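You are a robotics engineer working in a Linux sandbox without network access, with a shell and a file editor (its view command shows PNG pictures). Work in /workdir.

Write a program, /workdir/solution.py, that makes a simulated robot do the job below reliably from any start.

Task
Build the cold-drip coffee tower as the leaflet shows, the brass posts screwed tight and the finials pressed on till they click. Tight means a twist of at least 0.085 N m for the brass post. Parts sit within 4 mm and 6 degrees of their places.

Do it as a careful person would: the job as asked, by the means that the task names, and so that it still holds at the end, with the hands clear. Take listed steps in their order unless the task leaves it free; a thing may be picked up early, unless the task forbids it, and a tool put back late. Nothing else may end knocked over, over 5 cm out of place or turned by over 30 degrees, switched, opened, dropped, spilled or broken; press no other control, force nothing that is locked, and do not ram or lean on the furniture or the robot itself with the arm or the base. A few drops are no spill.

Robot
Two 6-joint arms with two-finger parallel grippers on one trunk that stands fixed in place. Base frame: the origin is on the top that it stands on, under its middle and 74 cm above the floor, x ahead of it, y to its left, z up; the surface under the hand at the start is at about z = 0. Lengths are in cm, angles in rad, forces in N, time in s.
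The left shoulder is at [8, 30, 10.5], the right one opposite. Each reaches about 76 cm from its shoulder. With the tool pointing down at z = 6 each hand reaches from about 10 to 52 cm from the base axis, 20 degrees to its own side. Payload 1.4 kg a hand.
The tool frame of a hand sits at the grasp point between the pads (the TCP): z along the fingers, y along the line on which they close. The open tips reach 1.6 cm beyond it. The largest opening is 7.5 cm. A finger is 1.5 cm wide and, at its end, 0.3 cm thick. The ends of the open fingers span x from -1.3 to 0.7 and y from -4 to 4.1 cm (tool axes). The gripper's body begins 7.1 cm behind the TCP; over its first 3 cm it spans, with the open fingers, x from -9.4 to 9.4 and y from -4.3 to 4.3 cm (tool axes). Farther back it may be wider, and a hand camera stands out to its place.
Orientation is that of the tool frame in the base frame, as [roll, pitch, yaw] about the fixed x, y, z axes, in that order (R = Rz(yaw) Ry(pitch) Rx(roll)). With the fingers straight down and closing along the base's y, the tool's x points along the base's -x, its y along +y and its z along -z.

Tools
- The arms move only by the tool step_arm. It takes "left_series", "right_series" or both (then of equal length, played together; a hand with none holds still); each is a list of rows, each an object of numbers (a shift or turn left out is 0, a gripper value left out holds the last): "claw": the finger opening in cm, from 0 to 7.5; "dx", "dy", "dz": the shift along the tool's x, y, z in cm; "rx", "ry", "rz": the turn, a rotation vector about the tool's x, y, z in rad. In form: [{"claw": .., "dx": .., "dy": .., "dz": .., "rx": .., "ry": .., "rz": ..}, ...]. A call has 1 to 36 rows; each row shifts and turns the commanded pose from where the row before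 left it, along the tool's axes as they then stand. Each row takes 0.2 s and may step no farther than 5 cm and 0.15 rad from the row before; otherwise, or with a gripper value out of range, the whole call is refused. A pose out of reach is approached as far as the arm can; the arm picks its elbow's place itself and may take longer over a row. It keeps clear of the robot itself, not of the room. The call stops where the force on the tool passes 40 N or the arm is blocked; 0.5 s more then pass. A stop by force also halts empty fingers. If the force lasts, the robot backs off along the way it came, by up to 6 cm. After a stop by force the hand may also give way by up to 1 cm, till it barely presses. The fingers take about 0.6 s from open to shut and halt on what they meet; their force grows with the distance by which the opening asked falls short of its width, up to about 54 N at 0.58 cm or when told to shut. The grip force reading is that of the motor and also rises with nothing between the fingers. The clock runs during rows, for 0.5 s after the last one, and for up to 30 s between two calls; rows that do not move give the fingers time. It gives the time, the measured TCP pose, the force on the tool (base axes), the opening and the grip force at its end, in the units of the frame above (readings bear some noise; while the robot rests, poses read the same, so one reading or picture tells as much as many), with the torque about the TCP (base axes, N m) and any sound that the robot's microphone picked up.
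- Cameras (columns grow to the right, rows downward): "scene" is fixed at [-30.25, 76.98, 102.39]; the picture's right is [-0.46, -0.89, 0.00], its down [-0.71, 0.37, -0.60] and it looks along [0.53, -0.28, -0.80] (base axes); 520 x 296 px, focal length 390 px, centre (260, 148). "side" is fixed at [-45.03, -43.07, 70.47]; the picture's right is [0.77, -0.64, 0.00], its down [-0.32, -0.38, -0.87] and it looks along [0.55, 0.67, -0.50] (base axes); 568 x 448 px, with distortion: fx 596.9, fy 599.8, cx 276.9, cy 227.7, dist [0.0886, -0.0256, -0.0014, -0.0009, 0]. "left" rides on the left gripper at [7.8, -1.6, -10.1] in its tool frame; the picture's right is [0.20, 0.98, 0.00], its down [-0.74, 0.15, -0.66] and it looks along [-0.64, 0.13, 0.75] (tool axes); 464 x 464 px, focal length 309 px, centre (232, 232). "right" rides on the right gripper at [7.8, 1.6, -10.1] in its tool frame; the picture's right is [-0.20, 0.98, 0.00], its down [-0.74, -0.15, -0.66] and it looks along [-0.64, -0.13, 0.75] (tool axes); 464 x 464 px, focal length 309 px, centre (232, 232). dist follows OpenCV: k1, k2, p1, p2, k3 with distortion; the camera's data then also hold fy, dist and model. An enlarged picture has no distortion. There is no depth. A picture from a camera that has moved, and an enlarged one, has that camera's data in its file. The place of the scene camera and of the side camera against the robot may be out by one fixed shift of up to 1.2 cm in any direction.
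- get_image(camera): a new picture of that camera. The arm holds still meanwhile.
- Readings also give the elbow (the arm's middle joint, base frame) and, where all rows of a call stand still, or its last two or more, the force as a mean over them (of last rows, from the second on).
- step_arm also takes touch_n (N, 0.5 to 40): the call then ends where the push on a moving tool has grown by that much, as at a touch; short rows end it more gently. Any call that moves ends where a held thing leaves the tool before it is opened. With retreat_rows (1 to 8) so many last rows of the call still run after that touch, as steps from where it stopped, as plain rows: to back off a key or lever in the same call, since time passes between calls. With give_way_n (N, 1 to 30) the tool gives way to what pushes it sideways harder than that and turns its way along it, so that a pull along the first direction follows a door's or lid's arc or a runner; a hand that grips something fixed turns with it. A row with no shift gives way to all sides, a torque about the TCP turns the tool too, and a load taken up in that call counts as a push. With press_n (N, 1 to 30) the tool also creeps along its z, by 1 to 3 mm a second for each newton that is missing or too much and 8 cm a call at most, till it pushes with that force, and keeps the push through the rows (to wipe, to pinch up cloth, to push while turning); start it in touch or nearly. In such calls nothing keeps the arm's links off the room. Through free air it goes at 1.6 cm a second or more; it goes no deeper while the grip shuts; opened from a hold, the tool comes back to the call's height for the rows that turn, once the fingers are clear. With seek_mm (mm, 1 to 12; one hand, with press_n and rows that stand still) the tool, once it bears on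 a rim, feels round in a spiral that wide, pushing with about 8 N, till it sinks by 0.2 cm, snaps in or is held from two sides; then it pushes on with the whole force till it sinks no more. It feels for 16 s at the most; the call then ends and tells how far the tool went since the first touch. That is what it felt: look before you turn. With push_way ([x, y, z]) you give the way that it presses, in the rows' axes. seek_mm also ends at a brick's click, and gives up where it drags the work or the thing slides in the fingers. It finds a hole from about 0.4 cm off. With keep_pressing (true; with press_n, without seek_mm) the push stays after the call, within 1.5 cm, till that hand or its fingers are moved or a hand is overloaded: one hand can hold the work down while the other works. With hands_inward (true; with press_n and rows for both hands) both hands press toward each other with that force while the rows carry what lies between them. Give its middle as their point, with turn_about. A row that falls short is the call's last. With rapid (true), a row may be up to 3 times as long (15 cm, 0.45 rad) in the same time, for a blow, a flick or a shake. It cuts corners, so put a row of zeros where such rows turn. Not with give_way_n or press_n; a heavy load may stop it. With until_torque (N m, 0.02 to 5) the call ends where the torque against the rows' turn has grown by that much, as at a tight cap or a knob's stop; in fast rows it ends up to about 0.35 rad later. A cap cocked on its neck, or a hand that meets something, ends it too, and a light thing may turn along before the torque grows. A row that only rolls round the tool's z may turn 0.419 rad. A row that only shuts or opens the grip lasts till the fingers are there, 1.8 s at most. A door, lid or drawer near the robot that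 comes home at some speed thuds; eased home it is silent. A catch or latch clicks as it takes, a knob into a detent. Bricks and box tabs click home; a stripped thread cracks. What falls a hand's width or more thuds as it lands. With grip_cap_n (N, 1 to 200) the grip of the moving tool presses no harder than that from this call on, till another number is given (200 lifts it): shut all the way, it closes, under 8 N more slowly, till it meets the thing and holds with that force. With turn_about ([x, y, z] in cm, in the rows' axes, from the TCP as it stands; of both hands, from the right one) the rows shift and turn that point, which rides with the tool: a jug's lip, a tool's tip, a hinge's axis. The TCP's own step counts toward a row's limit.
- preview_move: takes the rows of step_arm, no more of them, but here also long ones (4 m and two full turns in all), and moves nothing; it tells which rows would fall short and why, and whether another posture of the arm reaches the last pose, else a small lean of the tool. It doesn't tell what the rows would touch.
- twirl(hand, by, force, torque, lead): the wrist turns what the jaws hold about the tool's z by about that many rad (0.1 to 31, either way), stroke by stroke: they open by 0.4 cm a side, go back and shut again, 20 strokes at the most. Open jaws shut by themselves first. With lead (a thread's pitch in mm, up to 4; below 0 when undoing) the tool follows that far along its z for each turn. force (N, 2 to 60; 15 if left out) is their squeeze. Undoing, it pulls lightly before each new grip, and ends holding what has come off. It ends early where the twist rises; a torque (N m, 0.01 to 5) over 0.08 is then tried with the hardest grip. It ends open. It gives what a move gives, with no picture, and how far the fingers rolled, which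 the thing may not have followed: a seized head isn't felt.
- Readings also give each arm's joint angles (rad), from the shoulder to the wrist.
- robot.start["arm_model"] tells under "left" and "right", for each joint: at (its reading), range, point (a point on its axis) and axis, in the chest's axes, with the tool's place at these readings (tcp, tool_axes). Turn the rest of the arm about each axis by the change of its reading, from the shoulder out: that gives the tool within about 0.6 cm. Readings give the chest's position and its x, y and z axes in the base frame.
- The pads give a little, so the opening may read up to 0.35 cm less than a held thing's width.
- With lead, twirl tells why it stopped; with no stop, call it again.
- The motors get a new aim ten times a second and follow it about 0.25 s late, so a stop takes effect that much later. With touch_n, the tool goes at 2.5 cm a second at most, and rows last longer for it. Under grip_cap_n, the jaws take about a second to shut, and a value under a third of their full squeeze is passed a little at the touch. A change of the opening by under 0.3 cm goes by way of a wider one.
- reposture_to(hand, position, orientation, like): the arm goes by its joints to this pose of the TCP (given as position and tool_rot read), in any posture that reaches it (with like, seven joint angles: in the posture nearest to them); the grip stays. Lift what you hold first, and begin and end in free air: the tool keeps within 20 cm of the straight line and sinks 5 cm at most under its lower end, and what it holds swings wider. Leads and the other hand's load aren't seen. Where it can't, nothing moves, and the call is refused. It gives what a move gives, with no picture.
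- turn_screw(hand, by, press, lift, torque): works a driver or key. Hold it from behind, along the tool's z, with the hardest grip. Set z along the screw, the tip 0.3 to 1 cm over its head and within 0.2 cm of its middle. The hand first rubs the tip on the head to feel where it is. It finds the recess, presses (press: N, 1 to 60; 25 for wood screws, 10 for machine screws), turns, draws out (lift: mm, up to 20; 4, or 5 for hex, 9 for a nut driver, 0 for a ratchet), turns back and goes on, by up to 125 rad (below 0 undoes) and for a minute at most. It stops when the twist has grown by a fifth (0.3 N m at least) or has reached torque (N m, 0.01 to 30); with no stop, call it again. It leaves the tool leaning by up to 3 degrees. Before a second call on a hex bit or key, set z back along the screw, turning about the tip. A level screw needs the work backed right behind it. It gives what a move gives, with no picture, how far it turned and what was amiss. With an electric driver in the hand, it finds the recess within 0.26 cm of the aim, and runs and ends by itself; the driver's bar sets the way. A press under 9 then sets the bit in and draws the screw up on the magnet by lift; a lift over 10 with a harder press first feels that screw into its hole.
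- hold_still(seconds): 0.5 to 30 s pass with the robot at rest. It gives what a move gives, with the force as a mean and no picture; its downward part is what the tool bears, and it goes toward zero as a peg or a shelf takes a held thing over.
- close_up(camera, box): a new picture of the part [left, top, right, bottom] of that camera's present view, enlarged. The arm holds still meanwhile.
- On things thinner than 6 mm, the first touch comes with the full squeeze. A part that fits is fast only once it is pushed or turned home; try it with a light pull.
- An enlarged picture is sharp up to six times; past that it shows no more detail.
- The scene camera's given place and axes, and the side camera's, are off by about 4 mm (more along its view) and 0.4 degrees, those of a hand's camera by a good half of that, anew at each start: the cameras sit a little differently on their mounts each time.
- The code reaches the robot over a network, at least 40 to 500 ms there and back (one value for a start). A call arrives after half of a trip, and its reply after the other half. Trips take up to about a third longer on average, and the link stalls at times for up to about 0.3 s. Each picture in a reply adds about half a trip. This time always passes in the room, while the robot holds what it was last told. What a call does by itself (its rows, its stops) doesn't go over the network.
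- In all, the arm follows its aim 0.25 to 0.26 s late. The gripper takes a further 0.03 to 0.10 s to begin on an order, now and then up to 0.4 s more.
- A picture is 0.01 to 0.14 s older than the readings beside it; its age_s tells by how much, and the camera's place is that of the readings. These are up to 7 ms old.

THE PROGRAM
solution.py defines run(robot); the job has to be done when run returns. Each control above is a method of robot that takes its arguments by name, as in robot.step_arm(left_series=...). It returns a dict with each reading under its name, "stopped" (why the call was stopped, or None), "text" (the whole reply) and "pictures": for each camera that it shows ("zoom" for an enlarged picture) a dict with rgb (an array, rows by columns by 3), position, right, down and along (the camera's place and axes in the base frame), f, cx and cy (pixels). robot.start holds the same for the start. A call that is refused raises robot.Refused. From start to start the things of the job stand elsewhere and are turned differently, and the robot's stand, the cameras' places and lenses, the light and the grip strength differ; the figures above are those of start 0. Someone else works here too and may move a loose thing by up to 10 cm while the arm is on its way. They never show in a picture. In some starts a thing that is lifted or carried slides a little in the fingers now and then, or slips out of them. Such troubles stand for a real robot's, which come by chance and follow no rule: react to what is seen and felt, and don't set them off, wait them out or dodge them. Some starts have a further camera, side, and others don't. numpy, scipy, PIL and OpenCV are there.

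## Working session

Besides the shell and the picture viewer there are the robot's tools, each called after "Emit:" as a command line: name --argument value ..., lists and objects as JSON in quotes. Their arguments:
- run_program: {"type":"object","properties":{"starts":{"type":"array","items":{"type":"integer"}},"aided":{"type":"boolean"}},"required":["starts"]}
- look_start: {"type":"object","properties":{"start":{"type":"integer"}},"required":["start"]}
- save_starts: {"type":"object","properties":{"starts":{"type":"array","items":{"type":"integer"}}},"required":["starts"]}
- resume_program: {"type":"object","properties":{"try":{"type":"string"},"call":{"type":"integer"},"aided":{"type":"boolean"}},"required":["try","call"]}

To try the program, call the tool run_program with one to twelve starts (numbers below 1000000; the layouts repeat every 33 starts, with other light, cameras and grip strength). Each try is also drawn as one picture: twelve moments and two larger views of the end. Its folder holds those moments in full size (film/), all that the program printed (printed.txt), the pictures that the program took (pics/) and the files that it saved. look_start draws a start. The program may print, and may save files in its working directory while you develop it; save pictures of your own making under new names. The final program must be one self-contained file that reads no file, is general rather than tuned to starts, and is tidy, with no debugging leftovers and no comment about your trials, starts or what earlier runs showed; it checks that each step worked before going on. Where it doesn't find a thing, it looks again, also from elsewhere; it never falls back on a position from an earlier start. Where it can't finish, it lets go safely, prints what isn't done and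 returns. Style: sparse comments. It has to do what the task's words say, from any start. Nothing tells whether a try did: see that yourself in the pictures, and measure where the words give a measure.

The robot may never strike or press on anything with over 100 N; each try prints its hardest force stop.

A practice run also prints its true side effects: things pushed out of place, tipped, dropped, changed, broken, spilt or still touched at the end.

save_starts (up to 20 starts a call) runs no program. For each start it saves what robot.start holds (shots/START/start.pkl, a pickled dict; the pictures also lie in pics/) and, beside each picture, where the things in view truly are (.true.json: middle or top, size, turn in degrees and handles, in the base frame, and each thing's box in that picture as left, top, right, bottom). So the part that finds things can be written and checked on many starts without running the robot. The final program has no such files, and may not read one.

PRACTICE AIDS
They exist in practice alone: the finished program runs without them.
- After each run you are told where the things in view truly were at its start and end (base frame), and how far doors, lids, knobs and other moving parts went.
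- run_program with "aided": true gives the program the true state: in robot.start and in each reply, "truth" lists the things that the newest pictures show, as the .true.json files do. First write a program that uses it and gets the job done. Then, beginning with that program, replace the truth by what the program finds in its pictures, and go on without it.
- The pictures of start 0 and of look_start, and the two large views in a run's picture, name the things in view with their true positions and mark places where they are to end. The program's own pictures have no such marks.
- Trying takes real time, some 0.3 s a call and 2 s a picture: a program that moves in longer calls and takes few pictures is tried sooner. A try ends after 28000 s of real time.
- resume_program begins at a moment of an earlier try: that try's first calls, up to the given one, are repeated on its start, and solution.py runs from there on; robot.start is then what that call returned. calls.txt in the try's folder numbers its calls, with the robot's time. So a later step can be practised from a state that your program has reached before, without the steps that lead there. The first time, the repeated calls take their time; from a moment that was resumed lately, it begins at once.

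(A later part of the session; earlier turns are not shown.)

```bash
cd /workdir && cat src/b_est.py; cat dev/keep.sh dev/sum.sh; df -h /workdir | tail -1; du -sh runs data
```

```text
# ---------------------------------------------------------------- the estimate

class Filter:
    """The mean and covariance of everything that is not known exactly."""

    def __init__(self):
        self.x, self.P = np.zeros(0), np.zeros((0, 0))

    def grow(self, sigma):
        block = slice(len(self.x), len(self.x) + len(sigma))
        self.x, self.P = np.r_[self.x, np.zeros(len(sigma))], block_diag(self.P, np.diag(np.square(sigma)))
        return block

    def measure(self, G, residual, sigma):
        gain = self.P @ G.T @ np.linalg.inv(G @ self.P @ G.T + np.diag(np.square(sigma)))
        self.x, self.P = self.x + gain @ residual, self.P - gain @ G @ self.P

    def fade(self, block, keep, sigma):
        """Keeps that share of what is known of a block and adds fresh uncertainty."""
        self.x[block] *= keep
        self.P[block] *= np.reshape(keep, (-1, 1))
        self.P[:, block] *= keep
        self.P[block, block] += np.diag(np.square(sigma))


def spread(xy, z, tilt, yaw):
    return np.array([xy, xy, z, tilt * DEG, tilt * DEG, yaw * DEG])


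class Node:
    """A rigid thing, with an uncertain pose in its parent's frame."""

    def __init__(self, est, kind, local, sigma, parent=None):
        self.est, self.kind, self.local, self.parent = est, kind, local, parent
        self.block = est.grow(sigma)

    def relative(self):
        x = self.est.x[self.block]
        return self.local @ frame(rot(x[3:]), x[:3])

    def pose(self):
        return self.parent.pose() @ self.relative() if self.parent else self.relative()

    def position(self):
        return self.pose()[:3, 3]

    def jacobian(self):
        J = self.parent.jacobian() if self.parent else np.zeros((6, len(self.est.x)))
        J[:, self.block] += adjoint(self.pose())
        return J

    def loosen(self, sigma, about=None):
        """Lets it have moved, about its own frame or one given in its parent's."""
        A = np.eye(6) if about is None else adjoint(inverse(self.relative()) @ about)
        self.est.P[self.block, self.block] += A @ np.diag(np.square(sigma)) @ A.T

    def reset(self, parent, local, sigma):
        """Starts afresh from a pose, with an uncertainty along the parent's axes."""
        self.parent, self.local = parent, local
        self.est.fade(self.block, 0.0, np.zeros(6))
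        self.loosen(sigma, at(local[:3, 3]))

    def attach(self, parent):
        """Changes the parent and keeps the pose, with all that is known of it."""
        M, J = self.pose(), self.jacobian()
        F = np.eye(len(self.est.x))
        F[self.block] = adjoint(inverse(M)) @ (J - parent.jacobian() if parent else J)
        self.est.P = F @ self.est.P @ F.T
        self.est.x[self.block] = 0
        self.parent, self.local = parent, inverse(parent.pose()) @ M if parent else M

    def motion_against(self, other, M):
        """How the state moves this node against the other, as a small motion of the frame M."""
        return adjoint(inverse(M)) @ (self.jacobian() - other.jacobian() if other else self.jacobian())


# ---------------------------------------------------------------- pictures

class Picture:
    def __init__(self, camera, data):
        self.camera, self.rgb = camera, np.asarray(data['rgb'], np.float32)
        self.focal = np.array([data['f'], data.get('fy', data['f'])])
        self.centre, self.size = np.array([data['cx'], data['cy']]), np.array(self.rgb.shape[1::-1])
        self.smooth = cv2.GaussianBlur(self.rgb, (0, 0), 0.7)
        self.known = data.get('known', np.ones(self.rgb.shape[:2], bool))
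        self.levels = {}

    def project(self, X, C=None):
        """Pixels and depths of points."""
        c = apply(inverse(self.camera.pose() if C is None else C), X)
        return c[..., :2] / np.maximum(c[..., 2:], 0.1) * self.focal + self.centre, c[..., 2]

    def on_plane(self, uv, z):
        C = self.camera.pose()
        rays = np.c_[(uv - self.centre) / self.focal, np.ones(len(uv))] @ C[:3, :3].T
        return C[:3, 3] + rays * ((z - C[2, 3]) / np.minimum(rays[:, 2], -1e-3))[:, None]

    def inside(self, uv, border=3):
        x, y = np.clip(uv, 0, self.size - 1).astype(int).T
        return ((uv > border) & (uv < self.size - border)).all(-1) & self.known[y, x]

    def steps(self, uv, normal, reach):
        """The offsets and strengths of the clearest edges across each point of an outline."""
        s = np.arange(-reach - 1, reach + 1.01, 0.5)
        along, profile = normal[:, ::-1] * [1, -1], 0
        for k in (-1.2, 0, 1.2):
            at_ = ((uv + k * along - 0.5)[:, None] + s[:, None] * normal[:, None]).astype(np.float32)
            profile = profile + cv2.remap(self.smooth, at_, None, cv2.INTER_LINEAR, borderMode=cv2.BORDER_REPLICATE) / 3
        g = norm(profile[:, 2:] - profile[:, :-2], axis=2)
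        a, b, c = g[:, :-2], g[:, 1:-1], g[:, 2:]
        strength = np.where((b >= a) & (b > c), b * b / (b * b + (2 + 0.025 * profile[:, 2:-2].mean(2)) ** 2), 0)
        offset = s[2:-2] + 0.25 * (a - c) / np.minimum(a - 2 * b + c, -1e-6)
        light = profile.mean(2) + 5
        offset += 0.4 * (light[:, 4:] - light[:, :-4]) / (light[:, 4:] + light[:, :-4])  # blur lets the brighter side grow
        rank = strength * (1 + 0.05 * np.log1p(b))
        best = np.argsort(-rank, axis=1)[:, :4]
        return np.take_along_axis(offset, best, 1), np.take_along_axis(strength, best, 1)

    def edge_maps(self, scale):
        """Edge strength by direction (eight of them), in a copy of the picture shrunk by scale."""
        if scale not in self.levels:
            small = cv2.resize(self.rgb, None, fx=1 / scale, fy=1 / scale, interpolation=cv2.INTER_AREA)
            small = cv2.GaussianBlur(small, (0, 0), 0.9)
            gx, gy = cv2.Sobel(small, -1, 1, 0) / 8, cv2.Sobel(small, -1, 0, 1) / 8
            xx, xy, yy = (gx * gx).sum(2), (gx * gy).sum(2), (gy * gy).sum(2)
            floor = xx + yy + (2 + 0.025 * small.mean(2)) ** 2
            self.levels[scale] = np.array([np.maximum((xx - yy) * np.float32(np.cos(a)) + 2 * xy * np.float32(np.sin(a)), 0) / floor
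                                           for a in np.arange(8) * np.pi / 4])
        return self.levels[scale]


def direction_bin(normal):
    return np.round(np.arctan2(normal[..., 1], normal[..., 0]) * 8 / np.pi).astype(int) % 8


class Outline:
    """The edges of one part that one picture should show."""

    def __init__(self, picture, part, others, blocks, gap=3.5):
        self.picture, self.part = picture, part
        C, self.M = picture.camera.pose(), part.pose()
        eye = C[:3, 3]
        own_eye = apply(inverse(self.M), eye)
        local, way = outline(part.kind, own_eye, picture.focal[0], gap)
        X = apply(self.M, local)
        uv, depth = picture.project(X, C)
        shown = ~hidden_by(part.kind, local, own_eye)
        self.whole = shown.sum()
        keep = np.flatnonzero(shown & picture.inside(uv) & (depth > 2))
        for other, M in others:
            clear = other.kind in GLASSES and isinstance(part.parent, Arm)  # what is held shows through a glass
            if other is not part and not clear and len(keep) and self.may_hide(other, M, eye):
                A = inverse(M)
                keep = keep[~hidden_by(other.kind, apply(A, X[keep]), apply(A, eye))]
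        for block, M in blocks:
            if len(keep):
                A = inverse(M)
                keep = keep[~block.hides(apply(A, X[keep]), apply(A, eye), 0.12)]
        X, self.uv, depth = X[keep], uv[keep], depth[keep]
        along = unit(picture.project(X + 0.01 * way[keep] @ self.M[:3, :3].T, C)[0] - self.uv)
        self.normal = along[:, ::-1] * [-1, 1]
        across = self.normal * picture.focal
        pull = np.c_[across, -((self.uv - picture.centre) * self.normal).sum(1)] / depth[:, None] @ C[:3, :3].T
        self.middle = X.mean(0) if len(X) else self.M[:3, 3]
        self.rows = np.c_[pull, np.cross(X - self.middle, pull)]
        self.G = part.motion_against(picture.camera, at(self.middle))
        self.ray, self.quality, self.shares = self.middle - eye, 0.0, np.ones(len(X))
        if part.kind == 'collar':  # black on black hardly shows
            self.shares[~on_silhouette(part.kind, local[keep], way[keep], own_eye)] = 0.15

    def may_hide(self, other, M, eye):
        mine, theirs = apply(self.M, UP * HEIGHT[self.part.kind] / 2) - eye, apply(M, UP * HEIGHT[other.kind] / 2) - eye
        sizes = [np.hypot(RADIUS[kind], HEIGHT[kind] / 2) for kind in (self.part.kind, other.kind)]
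        return norm(unit(mine) - unit(theirs)) < 1.3 * (sizes[0] / norm(mine) + sizes[1] / norm(theirs))

    def model_error(self):
        pixel = norm(self.ray) / self.picture.focal[0]
        size = np.hypot(RADIUS[self.part.kind], HEIGHT[self.part.kind] / 2)
        sideways = np.hypot(0.01, 0.15 * pixel)
        shift = sideways ** 2 * np.eye(3) + np.outer(self.ray, self.ray) * (sideways / size) ** 2
        return block_diag(shift, np.eye(3) * (sideways / size) ** 2)

    def pixel_jacobian(self):
        C = self.picture.camera.pose()
        c = self.ray @ C[:3, :3]
        return np.c_[np.eye(2), -c[:2] / c[2]] * self.picture.focal[:, None] / c[2] @ C[:3, :3].T @ self.G[:3]

    def best_shift(self, covariance):
        """Where the whole outline fits best, within three sigma of where it is expected."""
        reach = min(3 * np.sqrt(np.linalg.eigvalsh(covariance)[1]) + 2, 200)
        size = self.uv.std(0).min()
        scale = 2 ** int(np.clip(np.log2(max(min(reach / 8, size / 4), 1)), 0, 3))
        n = int(reach / scale) + 1
        maps = np.pad(self.picture.edge_maps(scale), ((0, 0), (n + 1, n + 1), (n + 1, n + 1)))
        score = sum(maps[k, y + 1:y + 2 * n + 2, x + 1:x + 2 * n + 2]
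                    for (x, y), k in zip((self.uv / scale).astype(int), direction_bin(self.normal))) / len(self.uv)
        shifts = np.stack(np.meshgrid(*[np.arange(-n, n + 1.0) * scale] * 2), -1)
        distance = (shifts @ np.linalg.inv(covariance + np.eye(2) * scale ** 2) * shifts).sum(-1)
        best = np.unravel_index(np.argmax(score - 0.01 * distance), score.shape)
        return shifts[best], score[best], scale


def fit_outlines(est, make, prior, reaches):
    """Moves the state till the outlines lie on edges. Returns them, with the covariance that follows."""
    x0, P0 = prior
    for reach in reaches:
        lines = make()
        if not lines:
            return [], P0
        G = np.vstack([line.G for line in lines])
        S = G @ P0 @ G.T + block_diag(*[line.model_error() for line in lines])
        mean, d = G @ (x0 - est.x), np.zeros(len(G))
        steps = [line.picture.steps(line.uv, line.normal, reach) for line in lines]
        for width in np.geomspace(reach / 2, 0.8, 7):
            H, b = [], []
            for line, (offset, strength), move in zip(lines, steps, d.reshape(-1, 6)):
                miss = offset - (line.rows @ move)[:, None]
                weight = strength * np.exp(-0.5 * (miss / width) ** 2)
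                line.quality = np.average(weight.max(1), weights=line.shares)
                weight = weight / (weight.sum(1, keepdims=True) + 0.25) / (0.9 * width) ** 2
                H.append(line.rows.T * weight.sum(1) @ line.rows)
                b.append(line.rows.T @ (weight * miss).sum(1))
            H = block_diag(*H)
            K = np.linalg.inv(np.eye(len(G)) + H @ S)
            pull = K @ (np.concatenate(b) + H @ (d - mean))
            d = mean + S @ pull
        est.x = x0 + P0 @ G.T @ pull
    P = P0 - P0 @ G.T @ K @ H @ G @ P0
    return lines, (P + P.T) / 2


def track(est, pairs, parts, blocks, least=0.42, search=True):
    """Corrects the estimate by (picture, part) pairs. Returns the outlines; those under least were not used."""
    def outlines(chosen):
        others = [(part, part.pose()) for part in parts]
        lines = [Outline(picture, part, others, blocks) for picture, part in chosen]
        return [line for line in lines if len(line.uv) >= 8]

    prior = est.x.copy(), est.P.copy()
    for line in sorted(outlines(pairs if search else []), key=lambda line: -len(line.uv)):
        for line in outlines([(line.picture, line.part)]):
            G = line.pixel_jacobian()
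            covariance = G @ est.P @ G.T
            if np.trace(covariance) > 1.5 ** 2:
                shift, score, scale = line.best_shift(covariance)
                if score > least:
                    est.measure(G, shift, [scale, scale])
    lines, P = fit_outlines(est, lambda: outlines(pairs), prior, (7 if search else 4, 3))
    good = [line for line in lines if line.quality >= least]
    if len(good) < len(lines):
        again, P = fit_outlines(est, lambda: outlines([(line.picture, line.part) for line in good]), prior, (3,))
        lines = again + [line for line in lines if line not in good]
        if not again:
            est.x = prior[0]
    est.P = P
    return lines
#!/bin/bash
# keep.sh NNN: copy what matters of a run to data/
for d in /workdir/runs/$1_start*; do s=${d##*start}; mkdir -p /workdir/data/$1/$s; cp -rl $d/{looks,pics,views,log.txt,moves.pkl} $d/ck*.pkl /workdir/data/$1/$s/ 2>/dev/null; done
#!/bin/bash
for d in /workdir/data/$1/*/; do echo "== $(basename $d) $(grep ^END $d/log.txt)"; awk '/^STEP/{st=$2} /^##/{k=st" "substr($0,4,100); sub(/; trying again/,"",k); c[k]++; if(c[k]==1) o[n++]=k} /leant on/{l++} /heard: /{if($0!~/snap/){match($0,/heard: [a-z, ]*/); h=h" ["st" "substr($0,RSTART+7,RLENGTH-7)"]"}} END{for(i=0;i<n&&i<7;i++) print "  ",c[o[i]]"x", o[i]; if(l||h) print "   leant",l+0,h}' $d/log.txt; done
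/dev/vda        252G   13G   70G  15% /
7.3G	runs
281M	data
```

Emit:
run_program --starts '[120,122,123,99,100,101,102,103,104,105,106,107]' --aided false

```text
start 120: the program ran to its end; ended at 1309 s after 702 calls; force stops 0; side effects: none; picture: runs/031_start120/film.png
truly, at the start (base frame, cm): tall glass beaker middle [51.1, -17.3, 3.7], turned 5.0 degrees; beaker collar middle [15.1, -12.7, 0.9], turned -109.0 degrees; narrow coffee glass middle [35.9, -50.2, 3.3], turned -73.0 degrees; stemmed steel filter middle [4.7, -44.1, 1.9], turned -97.0 degrees; steel drip spreader middle [29.7, -23.7, 0.9], turned -171.0 degrees; wide water glass middle [32.6, -34.7, 3.6], turned 80.0 degrees; wooden water lid middle [44.7, -33.3, 0.9], turned -54.0 degrees; brass drip valve middle [23.6, 27.4, 5.8], turned -87.0 degrees; round deck middle [38.7, 12.6, 1.9], turned -92.0 degrees; round deck middle [39.4, 29.6, 1.9], turned -92.0 degrees; black post middle [21.8, 9.8, 6.3], turned -87.0 degrees; black post middle [21.4, 15.3, 6.3], turned -87.0 degrees; black post middle [21.1, 20.8, 6.3], turned -87.0 degrees; brass post middle [27.4, 10.1, 6.7], turned -87.0 degrees; brass post middle [27.0, 15.6, 6.7], turned -87.0 degrees; brass finial middle [20.4, -4.4, 1.1], turned 89.0 degrees
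truly, at the end (base frame, cm): beaker collar middle [31.4, -7.9, 8.8], turned -73.0 degrees; narrow coffee glass middle [31.4, -8.1, 14.3], turned -6.0 degrees; stemmed steel filter middle [31.4, -8.0, 14.9], turned 42.0 degrees; steel drip spreader middle [31.4, -8.0, 17.8], turned -135.0 degrees; wide water glass middle [31.6, -7.9, 24.4], turned 146.0 degrees; wooden water lid middle [31.6, -7.9, 28.2], turned 3.0 degrees; brass drip valve middle [31.6, -7.9, 25.8], turned -127.0 degrees; round deck middle [31.4, -8.0, 12.1], turned -90.0 degrees; round deck middle [31.6, -7.9, 21.9], turned -90.0 degrees; black post middle [37.1, -7.9, 18.1], turned -119.0 degrees; black post middle [28.8, -3.2, 18.1], turned -36.0 degrees; black post middle [28.8, -12.7, 18.1], turned -126.0 degrees; brass post middle [28.8, -12.8, 8.3], turned -126.0 degrees; brass finial middle [28.8, -12.7, 23.6], turned 43.0 degrees; brass post middle [28.8, -3.2, 8.3], turned -10.0 degrees; brass finial middle [28.8, -3.2, 23.6], turned 46.0 degrees
the brass slipped out of the fingers; trying again

start 122: the program ran to its end; ended at 1251 s after 609 calls; force stops 0; side effects: none; picture: runs/031_start122/film.png
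truly, at the start (base frame, cm): tall glass beaker middle [52.2, 13.6, 3.7], turned -20.0 degrees; beaker collar middle [36.9, -9.0, 0.9], turned -173.0 degrees; narrow coffee glass middle [50.5, 0.3, 3.3], turned -90.0 degrees; stemmed steel filter middle [21.0, 16.6, 1.9], turned 133.0 degrees; steel drip spreader middle [12.4, -9.5, 0.9], turned -10.0 degrees; wide water glass middle [28.3, -0.9, 3.6], turned 88.0 degrees; wooden water lid middle [27.9, -17.7, 0.9], turned -5.0 degrees; brass drip valve middle [26.6, 49.2, 5.8], turned -108.0 degrees; round deck middle [42.8, 35.0, 1.9], turned -87.0 degrees; round deck middle [42.0, 52.0, 1.9], turned -87.0 degrees; black post middle [18.5, 33.5, 6.3], turned -108.0 degrees; black post middle [20.2, 38.7, 6.3], turned -108.0 degrees; black post middle [21.9, 44.0, 6.3], turned -108.0 degrees; brass post middle [23.8, 31.8, 6.7], turned -108.0 degrees; brass finial middle [21.0, 24.6, 1.1], turned -92.0 degrees; brass post middle [25.5, 37.0, 6.7], turned -108.0 degrees
truly, at the end (base frame, cm): tall glass beaker middle [36.4, 16.9, 4.9], turned -15.0 degrees; beaker collar middle [36.4, 16.8, 8.8], turned 175.0 degrees; narrow coffee glass middle [36.4, 16.9, 14.3], turned -79.0 degrees; stemmed steel filter middle [36.3, 16.9, 14.9], turned 131.0 degrees; steel drip spreader middle [36.4, 16.9, 17.8], turned 49.0 degrees; wide water glass middle [36.7, 16.8, 24.4], turned 135.0 degrees; wooden water lid middle [36.8, 16.8, 28.2], turned 42.0 degrees; brass drip valve middle [36.7, 16.8, 25.8], turned 180.0 degrees; round deck middle [36.4, 17.0, 12.1], turned -90.0 degrees; round deck middle [36.6, 16.9, 21.9], turned -90.0 degrees; black post middle [33.8, 21.7, 18.1], turned -174.0 degrees; black post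 middle [42.0, 16.9, 18.1], turned 180.0 degrees; black post middle [33.7, 12.2, 18.1], turned 167.0 degrees; brass post middle [33.7, 21.7, 8.3], turned -151.0 degrees; brass finial middle [33.7, 12.2, 23.6], turned -153.0 degrees; brass post middle [33.7, 12.2, 8.3], turned -169.0 degrees

start 123: the program ran to its end; ended at 1179 s after 647 calls; force stops 0; side effects: none; picture: runs/031_start123/film.png
truly, at the start (base frame, cm): tall glass beaker middle [38.8, -0.2, 3.7], turned -173.0 degrees; beaker collar middle [37.7, -27.4, 0.9], turned 122.0 degrees; narrow coffee glass middle [56.2, 7.6, 3.3], turned 31.0 degrees; stemmed steel filter middle [31.6, -12.5, 1.9], turned 39.0 degrees; steel drip spreader middle [17.7, 15.0, 0.9], turned 122.0 degrees; wide water glass middle [17.0, -2.7, 3.6], turned 30.0 degrees; wooden water lid middle [18.3, -12.4, 0.9], turned -107.0 degrees; brass drip valve middle [28.3, 51.7, 5.8], turned -109.0 degrees; round deck middle [43.5, 38.4, 1.9], turned -93.0 degrees; round deck middle [44.5, 55.4, 1.9], turned -93.0 degrees; black post middle [19.9, 36.0, 6.3], turned -109.0 degrees; black post middle [21.7, 41.2, 6.3], turned -109.0 degrees; black post middle [23.5, 46.4, 6.3], turned -109.0 degrees; brass post middle [25.2, 34.2, 6.7], turned -109.0 degrees; brass finial middle [47.5, -4.0, 1.1], turned -95.0 degrees; brass post middle [27.0, 39.4, 6.7], turned -109.0 degrees
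truly, at the end (base frame, cm): tall glass beaker middle [36.4, 17.0, 4.9], turned -105.0 degrees; beaker collar middle [36.4, 17.1, 8.8], turned 176.0 degrees; narrow coffee glass middle [36.2, 17.0, 14.3], turned 12.0 degrees; stemmed steel filter middle [36.3, 17.0, 14.9], turned 93.0 degrees; steel drip spreader middle [36.2, 17.0, 17.8], turned 122.0 degrees; wide water glass middle [36.3, 17.0, 24.4], turned 97.0 degrees; wooden water lid middle [36.3, 16.9, 28.2], turned -59.0 degrees; brass drip valve middle [36.4, 16.9, 25.8], turned 180.0 degrees; round deck middle [36.3, 17.0, 12.1], turned -90.0 degrees; round deck middle [36.4, 17.0, 21.9], turned 151.0 degrees; black post middle [33.7, 12.2, 18.1], turned 168.0 degrees; black post middle [33.7, 21.7, 18.1], turned -172.0 degrees; black post middle [42.0, 17.0, 18.1], turned 180.0 degrees; brass post middle [41.9, 17.0, 8.3], turned -108.0 degrees; brass finial middle [33.7, 21.7, 23.6], turned -125.0 degrees; brass post middle [33.7, 12.3, 8.3], turned -148.0 degrees
the black slipped out of the fingers; trying again
the black is not where it was; trying again

start 99: the program ran to its end; ended at 1276 s after 668 calls; force stops 0; side effects: none; picture: runs/031_start99/film.png
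truly, at the start (base frame, cm): tall glass beaker middle [45.0, 17.7, 3.7], turned -52.0 degrees; beaker collar middle [9.2, 7.0, 0.9], turned -1.0 degrees; narrow coffee glass middle [24.2, -3.6, 3.3], turned 74.0 degrees; stemmed steel filter middle [36.9, -0.5, 1.9], turned -89.0 degrees; steel drip spreader middle [26.6, 19.1, 0.9], turned -132.0 degrees; wide water glass middle [34.6, 8.7, 3.6], turned -28.0 degrees; wooden water lid middle [20.7, 29.1, 0.9], turned 51.0 degrees; brass drip valve middle [13.1, 60.9, 5.8], turned -75.0 degrees; round deck middle [36.1, 60.1, 1.9], turned -111.0 degrees; round deck middle [42.1, 76.0, 1.9], turned -111.0 degrees; black post middle [14.9, 43.3, 6.3], turned -75.0 degrees; black post middle [13.5, 48.6, 6.3], turned -75.0 degrees; black post middle [12.1, 53.9, 6.3], turned -75.0 degrees; brass post middle [20.3, 44.8, 6.7], turned -75.0 degrees; brass finial middle [35.5, 25.3, 1.1], turned -102.0 degrees; brass post middle [18.9, 50.1, 6.7], turned -75.0 degrees
truly, at the end (base frame, cm): tall glass beaker middle [36.4, 37.0, 4.9], turned -40.0 degrees; beaker collar middle [36.4, 36.9, 8.8], turned 65.0 degrees; narrow coffee glass middle [36.4, 37.1, 14.3], turned 152.0 degrees; stemmed steel filter middle [36.5, 37.1, 14.9], turned -23.0 degrees; steel drip spreader middle [36.4, 37.1, 17.8], turned -95.0 degrees; wide water glass middle [36.6, 37.0, 24.4], turned 13.0 degrees; wooden water lid middle [36.6, 37.0, 28.2], turned 51.0 degrees; brass drip valve middle [36.7, 37.0, 25.8], turned -144.0 degrees; round deck middle [36.5, 37.0, 12.1], turned -90.0 degrees; round deck middle [36.7, 37.0, 21.9], turned -90.0 degrees; black post middle [42.1, 37.0, 18.1], turned -144.0 degrees; black post middle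 [33.8, 41.8, 18.1], turned -138.0 degrees; black post middle [33.8, 32.2, 18.1], turned -144.0 degrees; brass post middle [42.0, 37.0, 8.3], turned -101.0 degrees; brass finial middle [33.8, 41.8, 23.6], turned -120.0 degrees; brass post middle [33.8, 41.7, 8.3], turned -87.0 degrees

start 100: the program ran to its end; ended at 1279 s after 755 calls; force stops 0; side effects: none; picture: runs/031_start100/film.png
truly, at the start (base frame, cm): tall glass beaker middle [50.5, 21.7, 3.7], turned -16.0 degrees; beaker collar middle [22.2, -13.9, 0.9], turned -6.0 degrees; narrow coffee glass middle [56.7, 0.0, 3.3], turned 110.0 degrees; stemmed steel filter middle [21.0, 4.4, 1.9], turned -23.0 degrees; steel drip spreader middle [47.9, -22.6, 0.9], turned 9.0 degrees; wide water glass middle [10.4, 1.0, 3.6], turned -130.0 degrees; wooden water lid middle [42.9, 1.1, 0.9], turned 125.0 degrees; brass drip valve middle [29.4, 50.7, 5.8], turned -91.0 degrees; round deck middle [44.1, 37.7, 1.9], turned -94.0 degrees; round deck middle [45.1, 54.7, 1.9], turned -94.0 degrees; black post middle [26.2, 33.3, 6.3], turned -91.0 degrees; black post middle [26.3, 38.8, 6.3], turned -91.0 degrees; black post middle [26.5, 44.3, 6.3], turned -91.0 degrees; brass post middle [31.8, 33.2, 6.7], turned -91.0 degrees; brass post middle [31.9, 38.7, 6.7], turned -91.0 degrees; brass finial middle [15.0, 19.3, 1.1], turned 8.0 degrees
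truly, at the end (base frame, cm): tall glass beaker middle [36.6, 16.9, 4.9], turned 3.0 degrees; narrow coffee glass middle [36.4, 17.2, 14.3], turned 134.0 degrees; stemmed steel filter middle [36.4, 17.1, 14.9], turned 1.0 degrees; steel drip spreader middle [36.4, 17.2, 17.8], turned 51.0 degrees; wide water glass middle [36.6, 17.1, 24.4], turned -8.0 degrees; wooden water lid middle [36.5, 17.0, 28.2], turned 108.0 degrees; brass drip valve middle [36.6, 17.1, 25.8], turned -144.0 degrees; round deck middle [36.4, 17.1, 12.1], turned -90.0 degrees; round deck middle [36.6, 17.0, 21.9], turned -90.0 degrees; black post middle [42.1, 17.0, 18.1], turned -138.0 degrees; black post middle [33.8, 12.3, 18.1], turned -144.0 degrees; black post middle [33.8, 21.8, 18.1], turned -150.0 degrees; brass post middle [42.0, 17.0, 8.3], turned -114.0 degrees; brass finial middle [33.8, 21.8, 23.6], turned -80.0 degrees; brass post middle [33.8, 12.3, 8.3], turned -138.0 degrees; brass finial middle [42.1, 17.0, 23.6], turned -38.0 degrees
the narrow is not where it was; trying again
the narrow is not where it was; trying again
the left arm was stopped: out of reach; trying again
the left arm was stopped: out of reach; trying again
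the left arm was stopped: out of reach; trying again
the finial has to be taken anew; trying again

start 101: the program ran to its end; ended at 1142 s after 656 calls; force stops 0; side effects: none; picture: runs/031_start101/film.png
truly, at the start (base frame, cm): tall glass beaker middle [37.2, -18.2, 3.7], turned -142.0 degrees; beaker collar middle [15.4, -5.8, 0.9], turned 48.0 degrees; narrow coffee glass middle [49.2, 4.5, 3.3], turned -88.0 degrees; stemmed steel filter middle [29.6, -4.6, 1.9], turned -157.0 degrees; steel drip spreader middle [15.9, -17.6, 0.9], turned -69.0 degrees; wide water glass middle [11.9, 10.7, 3.6], turned 12.0 degrees; wooden water lid middle [49.8, -16.3, 0.9], turned -142.0 degrees; brass drip valve middle [25.5, 49.9, 5.8], turned -91.0 degrees; round deck middle [40.1, 39.5, 1.9], turned -93.0 degrees; round deck middle [41.1, 56.5, 1.9], turned -93.0 degrees; black post middle [22.4, 32.5, 6.3], turned -91.0 degrees; black post middle [22.5, 38.0, 6.3], turned -91.0 degrees; black post middle [22.6, 43.5, 6.3], turned -91.0 degrees; brass post middle [28.0, 32.4, 6.7], turned -91.0 degrees; brass finial middle [21.7, 26.1, 1.1], turned -1.0 degrees; brass post middle [28.1, 37.9, 6.7], turned -91.0 degrees
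truly, at the end (base frame, cm): tall glass beaker middle [36.5, 17.0, 4.9], turned -44.0 degrees; beaker collar middle [36.5, 17.1, 8.8], turned 72.0 degrees; narrow coffee glass middle [36.5, 17.0, 14.3], turned -99.0 degrees; stemmed steel filter middle [36.4, 17.0, 14.9], turned -127.0 degrees; steel drip spreader middle [36.5, 17.0, 17.8], turned 16.0 degrees; wide water glass middle [36.5, 17.0, 24.4], turned 36.0 degrees; wooden water lid middle [36.5, 17.1, 28.2], turned -122.0 degrees; brass drip valve middle [36.5, 17.1, 25.8], turned -157.0 degrees; round deck middle [36.6, 17.0, 21.9], turned -90.0 degrees; round deck middle [36.5, 17.0, 12.1], turned 150.0 degrees; black post middle [42.0, 16.9, 18.1], turned -144.0 degrees; black post middle [33.7, 12.2, 18.1], turned -168.0 degrees; black post middle [33.8, 21.8, 18.1], turned -168.0 degrees; brass post middle [33.7, 21.8, 8.3], turned -140.0 degrees; brass finial middle [42.0, 16.9, 23.6], turned 72.0 degrees; brass post middle [42.0, 17.0, 8.3], turned -139.0 degrees
the brass post hangs by its pin; trying again
the brass has to be taken anew; trying again
the deck slipped out of the fingers; trying again
the lid slipped out of the fingers; trying again

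start 102: the program ran to its end; ended at 1161 s after 639 calls; force stops 0; side effects: none; picture: runs/031_start102/film.png
truly, at the start (base frame, cm): tall glass beaker middle [53.6, -12.3, 3.7], turned -70.0 degrees; narrow coffee glass middle [9.6, -48.2, 3.3], turned 134.0 degrees; stemmed steel filter middle [54.4, -37.8, 1.9], turned 161.0 degrees; steel drip spreader middle [28.4, -35.0, 0.9], turned 175.0 degrees; wide water glass middle [52.1, -23.0, 3.6], turned 141.0 degrees; wooden water lid middle [22.9, -47.7, 0.9], turned 89.0 degrees; brass drip valve middle [26.9, 20.3, 5.8], turned -97.0 degrees; round deck middle [43.4, 7.2, 1.9], turned -92.0 degrees; round deck middle [44.0, 24.2, 1.9], turned -92.0 degrees; black post middle [22.1, 3.3, 6.3], turned -97.0 degrees; black post middle [22.7, 8.7, 6.3], turned -97.0 degrees; black post middle [23.3, 14.2, 6.3], turned -97.0 degrees; brass post middle [27.6, 2.6, 6.7], turned -97.0 degrees; brass finial middle [18.9, -15.1, 1.1], turned 30.0 degrees; brass post middle [28.3, 8.1, 6.7], turned -97.0 degrees; brass finial middle [11.1, -2.5, 1.1], turned -143.0 degrees
truly, at the end (base frame, cm): tall glass beaker middle [36.5, -13.2, 4.9], turned -101.0 degrees; narrow coffee glass middle [36.4, -13.2, 14.3], turned -83.0 degrees; stemmed steel filter middle [36.4, -13.1, 14.9], turned -170.0 degrees; steel drip spreader middle [36.4, -13.2, 17.8], turned -108.0 degrees; wide water glass middle [36.5, -13.3, 24.4], turned 171.0 degrees; wooden water lid middle [36.5, -13.2, 28.2], turned -175.0 degrees; brass drip valve middle [36.5, -13.3, 25.8], turned -145.0 degrees; round deck middle [36.4, -13.1, 12.1], turned -91.0 degrees; round deck middle [36.5, -13.2, 21.9],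 turned -90.0 degrees; black post middle [42.1, -13.2, 18.1], turned -139.0 degrees; black post middle [33.8, -8.3, 18.1], turned -139.0 degrees; black post middle [33.8, -17.8, 18.1], turned -139.0 degrees; brass post middle [42.0, -13.1, 8.3], turned -135.0 degrees; brass finial middle [42.1, -13.2, 23.6], turned -54.0 degrees; brass post middle [33.7, -17.8, 8.3], turned -139.0 degrees; brass finial middle [33.8, -8.3, 23.6], turned -174.0 degrees
the filter has to be taken in another way; trying again
the finial has to be taken in another way; trying again

start 103: the program ran to its end; ended at 1293 s after 730 calls; force stops 0; side effects: none; picture: runs/031_start103/film.png
truly, at the start (base frame, cm): tall glass beaker middle [7.8, -11.4, 3.7], turned 8.0 degrees; beaker collar middle [13.1, 1.7, 0.9], turned 120.0 degrees; narrow coffee glass middle [51.4, -9.1, 3.3], turned 139.0 degrees; stemmed steel filter middle [37.1, -15.7, 1.9], turned 81.0 degrees; steel drip spreader middle [19.1, -41.8, 0.9], turned 136.0 degrees; wide water glass middle [47.7, -31.7, 3.6], turned -148.0 degrees; wooden water lid middle [45.0, -22.1, 0.9], turned 173.0 degrees; brass drip valve middle [21.8, 27.7, 5.8], turned -97.0 degrees; round deck middle [38.7, 17.6, 1.9], turned -107.0 degrees; round deck middle [43.6, 33.9, 1.9], turned -107.0 degrees; black post middle [17.0, 10.6, 6.3], turned -97.0 degrees; black post middle [17.7, 16.0, 6.3], turned -97.0 degrees; black post middle [18.3, 21.5, 6.3], turned -97.0 degrees; brass post middle [22.6, 9.9, 6.7], turned -97.0 degrees; brass post middle [23.2, 15.4, 6.7], turned -97.0 degrees; brass finial middle [22.0, 4.0, 1.1], turned -73.0 degrees
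truly, at the end (base frame, cm): tall glass beaker middle [36.3, -3.0, 4.9], turned -76.0 degrees; beaker collar middle [36.4, -2.9, 8.8], turned 80.0 degrees; narrow coffee glass middle [36.4, -3.0, 14.3], turned 157.0 degrees; stemmed steel filter middle [36.5, -3.0, 14.9], turned 34.0 degrees; steel drip spreader middle [36.4, -3.1, 17.8], turned -110.0 degrees; wide water glass middle [36.6, -2.9, 24.4], turned -93.0 degrees; wooden water lid middle [36.6, -2.9, 28.2], turned -140.0 degrees; brass drip valve middle [36.6, -2.8, 25.8], turned -131.0 degrees; round deck middle [36.4, -3.1, 12.1], turned -90.0 degrees; round deck middle [36.5, -3.0, 21.9], turned 151.0 degrees; black post middle [41.9, -3.0, 18.1], turned -138.0 degrees; black post middle [33.7, 1.7, 18.1], turned -143.0 degrees; black post middle [33.8, -7.8, 18.1], turned -150.0 degrees; brass post middle [41.9, -3.0, 8.3], turned -60.0 degrees; brass finial middle [33.8, -7.8, 23.6], turned -6.0 degrees; brass post middle [33.7, 1.7, 8.3], turned -83.0 degrees
the beaker does not go in; trying again
the beaker has to be taken anew; trying again
no clear way for the right arm; trying again

start 104: the program ran to its end; ended at 1112 s after 623 calls; force stops 0; side effects: none; picture: runs/031_start104/film.png
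truly, at the start (base frame, cm): tall glass beaker middle [52.4, -19.1, 3.7], turned -32.0 degrees; beaker collar middle [22.6, -50.3, 0.9], turned -51.0 degrees; narrow coffee glass middle [50.3, -10.0, 3.3], turned 0.0 degrees; stemmed steel filter middle [46.9, -37.0, 1.9], turned 52.0 degrees; steel drip spreader middle [50.3, -47.7, 0.9], turned -117.0 degrees; wide water glass middle [35.8, -41.5, 3.6], turned 33.0 degrees; wooden water lid middle [15.6, -39.7, 0.9], turned -26.0 degrees; brass drip valve middle [28.8, 20.3, 5.8], turned -88.0 degrees; round deck middle [44.0, 5.8, 1.9], turned -88.0 degrees; round deck middle [43.4, 22.8, 1.9], turned -88.0 degrees; black post middle [26.6, 2.7, 6.3], turned -88.0 degrees; black post middle [26.4, 8.2, 6.3], turned -88.0 degrees; black post middle [26.2, 13.7, 6.3], turned -88.0 degrees; brass post middle [32.2, 2.9, 6.7], turned -88.0 degrees; brass finial middle [13.3, 4.1, 1.1], turned -114.0 degrees; brass post middle [32.0, 8.4, 6.7], turned -88.0 degrees
truly, at the end (base frame, cm): tall glass beaker middle [36.5, -13.0, 4.9], turned -48.0 degrees; beaker collar middle [36.5, -13.0, 8.8], turned 32.0 degrees; narrow coffee glass middle [36.3, -13.0, 14.3], turned 55.0 degrees; stemmed steel filter middle [36.4, -13.0, 14.9], turned 87.0 degrees; steel drip spreader middle [36.4, -13.0, 17.8], turned -58.0 degrees; wide water glass middle [36.5, -13.0, 24.4], turned 56.0 degrees; wooden water lid middle [36.5, -13.0, 28.2], turned 38.0 degrees; brass drip valve middle [36.5, -13.0, 25.8], turned -127.0 degrees; round deck middle [36.4, -13.0, 12.1], turned -90.0 degrees; round deck middle [36.5, -13.0, 21.9], turned -90.0 degrees; black post middle [42.0, -13.0, 18.1], turned -120.0 degrees; black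 post middle [33.7, -8.2, 18.1], turned -120.0 degrees; black post middle [33.7, -17.7, 18.1], turned -127.0 degrees; brass post middle [42.0, -13.0, 8.3], turned -138.0 degrees; brass finial middle [33.8, -8.2, 23.6], turned -164.0 degrees; brass post middle [33.7, -17.8, 8.3], turned -108.0 degrees

start 105: the program ran to its end; ended at 1262 s after 791 calls; force stops 0; side effects: none; picture: runs/031_start105/film.png
truly, at the start (base frame, cm): tall glass beaker middle [33.3, 17.9, 3.7], turned -138.0 degrees; beaker collar middle [14.3, 50.8, 0.9], turned 3.0 degrees; narrow coffee glass middle [54.5, 38.1, 3.3], turned 77.0 degrees; stemmed steel filter middle [15.5, 37.8, 1.9], turned -165.0 degrees; steel drip spreader middle [50.3, 27.4, 0.9], turned 29.0 degrees; wide water glass middle [18.9, 6.7, 3.6], turned -24.0 degrees; wooden water lid middle [30.5, 6.5, 0.9], turned 154.0 degrees; brass drip valve middle [26.2, 71.5, 5.8], turned -89.0 degrees; round deck middle [42.3, 54.5, 1.9], turned -89.0 degrees; round deck middle [41.9, 71.5, 1.9], turned -89.0 degrees; black post middle [23.7, 54.0, 6.3], turned -89.0 degrees; black post middle [23.6, 59.5, 6.3], turned -89.0 degrees; black post middle [23.5, 65.0, 6.3], turned -89.0 degrees; brass post middle [29.3, 54.1, 6.7], turned -89.0 degrees; brass finial middle [13.0, 43.7, 1.1], turned -156.0 degrees; brass post middle [29.2, 59.6, 6.7], turned -89.0 degrees
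truly, at the end (base frame, cm): tall glass beaker middle [36.5, 36.9, 4.9], turned -115.0 degrees; beaker collar middle [36.5, 37.0, 8.8], turned -76.0 degrees; narrow coffee glass middle [36.4, 37.0, 14.3], turned 52.0 degrees; stemmed steel filter middle [36.3, 37.1, 14.9], turned 118.0 degrees; steel drip spreader middle [36.3, 36.9, 17.8], turned 46.0 degrees; wide water glass middle [36.6, 37.0, 24.4], turned 41.0 degrees; wooden water lid middle [36.7, 36.9, 28.2], turned -148.0 degrees; brass drip valve middle [36.6, 37.0, 25.8], turned -139.0 degrees; round deck middle [36.4, 36.9, 12.1], turned -90.0 degrees; round deck middle [36.6, 37.0, 21.9], turned -90.0 degrees; black post middle [42.1, 36.9, 18.1], turned -131.0 degrees; black post middle [33.8, 41.8, 18.1], turned -125.0 degrees; black post middle [33.7, 32.2, 18.1], turned -134.0 degrees; brass post middle [42.0, 36.9, 8.3], turned -88.0 degrees; brass finial middle [33.8, 41.8, 23.6], turned 131.0 degrees; brass post middle [33.8, 41.7, 8.3], turned -154.0 degrees
the brass does not go in; trying again
the left arm was stopped: out of reach; trying again

start 106: the program ran to its end; ended at 1258 s after 648 calls; force stops 0; side effects: none; picture: runs/031_start106/film.png
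truly, at the start (base frame, cm): tall glass beaker middle [39.4, 14.0, 3.7], turned 77.0 degrees; beaker collar middle [46.9, 22.5, 0.9], turned -89.0 degrees; narrow coffee glass middle [28.4, 12.2, 3.3], turned 41.0 degrees; stemmed steel filter middle [18.2, 13.2, 1.9], turned 82.0 degrees; steel drip spreader middle [56.7, 18.9, 0.9], turned -63.0 degrees; wide water glass middle [20.0, 27.2, 3.6], turned 38.0 degrees; wooden water lid middle [32.7, -3.4, 0.9], turned 166.0 degrees; brass drip valve middle [28.7, 74.4, 5.8], turned -90.0 degrees; round deck middle [44.5, 55.5, 1.9], turned -89.0 degrees; round deck middle [44.2, 72.5, 1.9], turned -89.0 degrees; black post middle [26.0, 56.9, 6.3], turned -90.0 degrees; black post middle [26.0, 62.4, 6.3], turned -90.0 degrees; black post middle [26.0, 67.9, 6.3], turned -90.0 degrees; brass post middle [31.6, 56.9, 6.7], turned -90.0 degrees; brass finial middle [11.0, 40.1, 1.1], turned -26.0 degrees; brass post middle [31.6, 62.4, 6.7], turned -90.0 degrees
truly, at the end (base frame, cm): tall glass beaker middle [36.5, 36.9, 4.9], turned 101.0 degrees; beaker collar middle [36.4, 36.9, 8.8], turned -41.0 degrees; narrow coffee glass middle [36.5, 36.9, 14.3], turned 95.0 degrees; stemmed steel filter middle [36.6, 36.8, 14.9], turned 118.0 degrees; steel drip spreader middle [36.5, 36.9, 17.8], turned -51.0 degrees; wide water glass middle [36.5, 37.1, 24.4], turned 26.0 degrees; wooden water lid middle [36.5, 37.1, 28.2], turned -152.0 degrees; brass drip valve middle [36.4, 37.1, 25.8], turned -144.0 degrees; round deck middle [36.5, 36.9, 12.1], turned -90.0 degrees; round deck middle [36.6, 37.0, 21.9], turned -90.0 degrees; black post middle [42.0, 37.0, 18.1], turned -132.0 degrees; black post middle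 [33.7, 41.8, 18.1], turned -125.0 degrees; black post middle [33.7, 32.2, 18.1], turned -143.0 degrees; brass post middle [41.9, 37.0, 8.3], turned -98.0 degrees; brass finial middle [33.7, 32.2, 23.6], turned -2.0 degrees; brass post middle [33.7, 41.7, 8.3], turned -137.0 degrees
the lid has to be taken in another way; trying again

start 107: the program ran to its end; ended at 1322 s after 658 calls; force stops 0; side effects: none; picture: runs/031_start107/film.png
truly, at the start (base frame, cm): tall glass beaker middle [52.0, 24.1, 3.7], turned -104.0 degrees; beaker collar middle [22.9, 28.1, 0.9], turned 100.0 degrees; narrow coffee glass middle [38.1, -15.0, 3.3], turned -60.0 degrees; stemmed steel filter middle [12.5, 21.8, 1.9], turned 176.0 degrees; steel drip spreader middle [18.7, -12.6, 0.9], turned -151.0 degrees; wide water glass middle [11.7, 8.4, 3.6], turned 168.0 degrees; wooden water lid middle [49.5, 3.8, 0.9], turned 120.0 degrees; brass drip valve middle [26.2, 63.1, 5.8], turned -93.0 degrees; round deck middle [40.8, 46.4, 1.9], turned -97.0 degrees; round deck middle [42.8, 63.3, 1.9], turned -97.0 degrees; black post middle [22.6, 45.8, 6.3], turned -93.0 degrees; black post middle [22.8, 51.3, 6.3], turned -93.0 degrees; black post middle [23.1, 56.8, 6.3], turned -93.0 degrees; brass post middle [28.2, 45.5, 6.7], turned -93.0 degrees; brass finial middle [10.7, 45.0, 1.1], turned 49.0 degrees; brass post middle [28.4, 51.0, 6.7], turned -93.0 degrees
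truly, at the end (base frame, cm): tall glass beaker middle [36.5, 27.0, 4.9], turned -99.0 degrees; beaker collar middle [36.5, 27.0, 8.8], turned 82.0 degrees; narrow coffee glass middle [36.4, 26.9, 14.3], turned -11.0 degrees; stemmed steel filter middle [36.4, 26.9, 14.9], turned -178.0 degrees; steel drip spreader middle [36.3, 26.9, 17.8], turned -84.0 degrees; wide water glass middle [36.4, 27.0, 24.4], turned -144.0 degrees; wooden water lid middle [36.5, 27.0, 28.2], turned 150.0 degrees; brass drip valve middle [36.3, 26.9, 25.8], turned -168.0 degrees; round deck middle [36.4, 26.9, 12.1], turned -90.0 degrees; round deck middle [36.5, 26.9, 21.9], turned -90.0 degrees; black post middle [42.0, 27.0, 18.1], turned -138.0 degrees; black post middle [33.8, 22.2, 18.1], turned -168.0 degrees; black post middle [33.7, 31.7, 18.1], turned -138.0 degrees; brass finial middle [42.0, 27.0, 23.6], turned -54.0 degrees; brass finial middle [33.8, 22.2, 23.6], turned 62.0 degrees; brass post middle [33.7, 31.7, 8.3], turned -126.0 degrees
```

View /workdir/runs/031_start122/film.png

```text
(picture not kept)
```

```bash
cd /workdir; cp solution.py final_031.py; ls data; ls runs | sed 's/_start.*//' | uniq -c | tail -8; grep -h ^TRUE data/029/*/log.txt runs/028*/log.txt runs/027*/log.txt 2>/dev/null | cut -c1-260; ls runs/031_start122; tail -5 runs/031_start122/printed.txt
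```

```text
014_start15
015_start1
015_start13
015_start17
015_start19
015_start21
015_start23
015_start27
015_start3
015_start30
015_start4
015_start6
015_start7
020
022
023
024
026
027
029
prev.pkl
      8 024
      1 025
     12 026
     12 027
      4 028
     12 029
      1 030
     12 031
TRUE [36.5 17. ] bea -1+0 z4.9 | col -1+1 z8.8 | dec -1+0 z12.1 | nar -1+0 z14.3 | fil -1-1 z14.9 | spr -1+0 z17.8 | dec +1-1 z21.9 | wid +0-1 z24.4 | val +1-1 z25.8 | lid +0-1 z28.2 |
TRUE [ 36.5 -13. ] bea -1+1 z4.9 | col -1+1 z8.8 | dec -1+1 z12.1 | nar -1+1 z14.3 | fil -1+2 z14.9 | spr -1+1 z17.8 | dec +0+0 z21.9 | wid +0+0 z24.4 | val +0+0 z25.8 | lid +0+0 z28.2 |
TRUE [ 36.5 -13. ] bea +0+0 z4.9 | col +0+0 z8.8 | dec -1+0 z12.1 | nar -1+0 z14.3 | fil -2+0 z14.9 | spr -2+1 z17.8 | dec +0+0 z21.9 | wid +0+0 z24.4 | val +1+1 z25.8 | lid +0+1 z28.2 |
TRUE [36.5 17. ] bea -1+0 z4.9 | col -1+0 z8.8 | dec -2+0 z12.1 | nar +0+0 z14.3 | fil -1-1 z14.9 | spr -1+0 z17.8 | dec +1+0 z21.9 | wid +1+2 z24.4 | val +1+1 z25.8 | lid +1+1 z28.2 |
TRUE [37. 37.] bea -5-1 z4.9 | col -5+0 z8.8 | dec -6-1 z12.1 | nar -6-1 z14.3 | fil -7-2 z14.9 | dec -4+0 z21.9 | wid -4-1 z24.4 | val -5-1 z25.8 | lid -3-1 z28.2 |
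TRUE [36.5 17. ] bea -1+0 z4.9 | col +0+0 z8.8 | dec +0+1 z12.1 | nar -2+1 z14.3 | fil -2+0 z14.9 | spr -1+0 z17.8 | dec +1+1 z21.9 | wid +2+1 z24.4 | val +1+1 z25.8 | lid +2+0 z28.2 |
TRUE [38.  14.5] bea -3+0 z4.9 | col -2+0 z8.8 | dec -3+0 z12.1 | nar -4+0 z14.3 | fil -4+0 z14.9 | spr -3+0 z17.8 | dec -1+0 z21.9 | wid -2-1 z24.4 | val -2-2 z25.8 | lid -3-1 z28.2 |
TRUE [36.5 27. ] bea -1+0 z4.9 | col -2+0 z8.8 | dec -1+0 z12.1 | nar -1+0 z14.3 | fil -1+1 z14.9 | spr -2+0 z17.8 | dec +0-1 z21.9 | wid +0-1 z24.4 | val +0-1 z25.8 | lid -1-1 z28.2 |
TRUE [36.5 16.5] bea -1+4 z4.9 | col +0+4 z8.8 | dec -1+5 z12.1 | nar -1+6 z14.3 | fil +0+6 z14.9 | spr +0+6 z17.8 | dec +1+4 z21.9 | wid +0+4 z24.4 | val +0+4 z25.8 | lid +0+4 z28.2 |
TRUE [ 36.5 -13. ] bea +0-1 z4.9 | col +0-1 z8.8 | dec -1+0 z12.1 | nar -2-1 z14.3 | fil -2-2 z14.9 | spr -2+0 z17.8 | dec +0+0 z21.9 | wid +0+0 z24.4 | val -1+0 z25.8 | lid +0-1 z28.2 |
TRUE [36.5 27. ] bea -2+0 z4.9 | col -1-1 z8.8 | dec +0+0 z12.1 | nar -1+0 z14.3 | fil -1+0 z14.9 | spr -1-1 z17.8 | dec +1+0 z21.9 | wid +1-1 z24.4 | val +1-1 z25.8 | lid +1-1 z28.2 |
TRUE [36.5 27. ] bea -1+1 z4.9 | col -1+1 z8.8 | dec -1-1 z12.1 | nar -2-1 z14.3 | fil -1-1 z14.9 | spr -1-2 z17.8 | dec +0-1 z21.9 | wid -1-2 z24.4 | val -1-2 z25.8 | lid -1-2 z28.2 |
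TRUE [36.5 17. ]
TRUE [36.5 17. ]
TRUE [ 36.5 -13. ]
TRUE [36.5 27. ]
TRUE [36.5 26.5] bea -2+4 z4.9 | col -1+4 z8.8 | dec -2+4 z12.1 | nar -3+4 z14.3 | fil -4+4 z14.9 | spr -3+4 z17.8 | dec +0+5 z21.9 | wid -1+4 z24.4 | val +0+4 z25.8 | lid +0+3 z28.2 |
TRUE [31.5 -8. ] bea -1+0 z4.9 | col -1-1 z8.8 | dec -1+0 z12.1 | nar -1+0 z14.3 | fil -1+0 z14.9 | spr -1+0 z17.8 | dec +0-1 z21.9 | wid +0-1 z24.4 | val -1+0 z25.8 | lid +0-1 z28.2 |
TRUE [ 36.5 -13. ] bea -1+0 z4.9 | col +0+0 z8.8 | dec -1+1 z12.1 | nar -2+0 z14.3 | fil -3+0 z14.9 | spr -2+0 z17.8 | dec +1+1 z21.9 | wid +1+1 z24.4 | val +2+2 z25.8 | lid +2+2 z28.2 |
TRUE [36.5 17. ] bea -1-1 z4.9 | col +0-2 z8.8 | dec +0-2 z12.1 | nar +1-2 z14.3 | fil +1-2 z14.9 | spr +2-3 z17.8 | dec +1-1 z21.9 | wid +0-2 z24.4 | val +1-1 z25.8 | lid +1-1 z28.2 |
TRUE [36.5 37. ] bea -1+0 z4.9 | col +0+1 z8.8 | dec +0-1 z12.1 | nar -1-1 z14.3 | fil -2-1 z14.9 | spr -1-1 z17.8 | dec +2+0 z21.9 | wid +2+0 z24.4 | val +2+0 z25.8 | lid +1-1 z28.2 |
TRUE [36.5 17. ] bea +0+0 z4.9 | col +0+0 z8.8 | dec -1+0 z12.1 | nar -2+0 z14.3 | fil -4+1 z14.9 | spr -2+1 z17.8 | dec +0+0 z21.9 | wid +0+0 z24.4 | val +0+0 z25.8 | lid +1-1 z28.2 |
TRUE [36.5 17. ] bea -1+0 z4.9 | col -1+0 z8.8 | dec -1+0 z12.1 | nar -2+0 z14.3 | fil -2+1 z14.9 | dec +0+0 z21.9 | wid -1-1 z24.4 | val +0-1 z25.8 | lid +0+0 z28.2 |
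TRUE [ 36.5 -13. ] bea +0+0 z4.9 | col +0+0 z8.8 | dec -1-1 z12.1 | nar -2-1 z14.3 | fil -2-1 z14.9 | spr -1-1 z17.8 |
TRUE [36.5 -3. ] bea -1-1 z4.9 | col +0-1 z8.8 | dec -1-1 z12.1 | nar -1-1 z14.3 | fil -2-1 z14.9 | spr -1-2 z17.8 | dec +1+0 z21.9 | wid +1-1 z24.4 | val +1-1 z25.8 | lid +2+0 z28.2 |
TRUE [ 36.5 -13. ] bea -1+0 z4.9 | col +0+1 z8.8 | dec -1+0 z12.1 | nar -2+0 z14.3 | fil -3+0 z14.9 | spr -2+0 z17.8 | dec +1+0 z21.9 | wid +0+1 z24.4 | val +0+1 z25.8 | lid +1+1 z28.2 |
TRUE [36.5 37. ] bea +0-1 z4.9 | col +0-1 z8.8 | dec +0+0 z12.1 | nar -1+0 z14.3 | fil -2+0 z14.9 | spr -1-1 z17.8 | dec +1+0 z21.9 | wid +1+0 z24.4 | val +1+0 z25.8 | lid +1+0 z28.2 |
TRUE [36.5 37. ] bea +0+0 z4.9 | col +1-1 z8.8 | dec +0-1 z12.1 | nar -2-1 z14.3 | fil -1-1 z14.9 | spr -2-1 z17.8 | dec +1-1 z21.9 | wid +0-1 z24.4 | val +1-1 z25.8 | lid +0-1 z28.2 |
calls.txt
film
film.png
pics
printed.txt
solution.py
```

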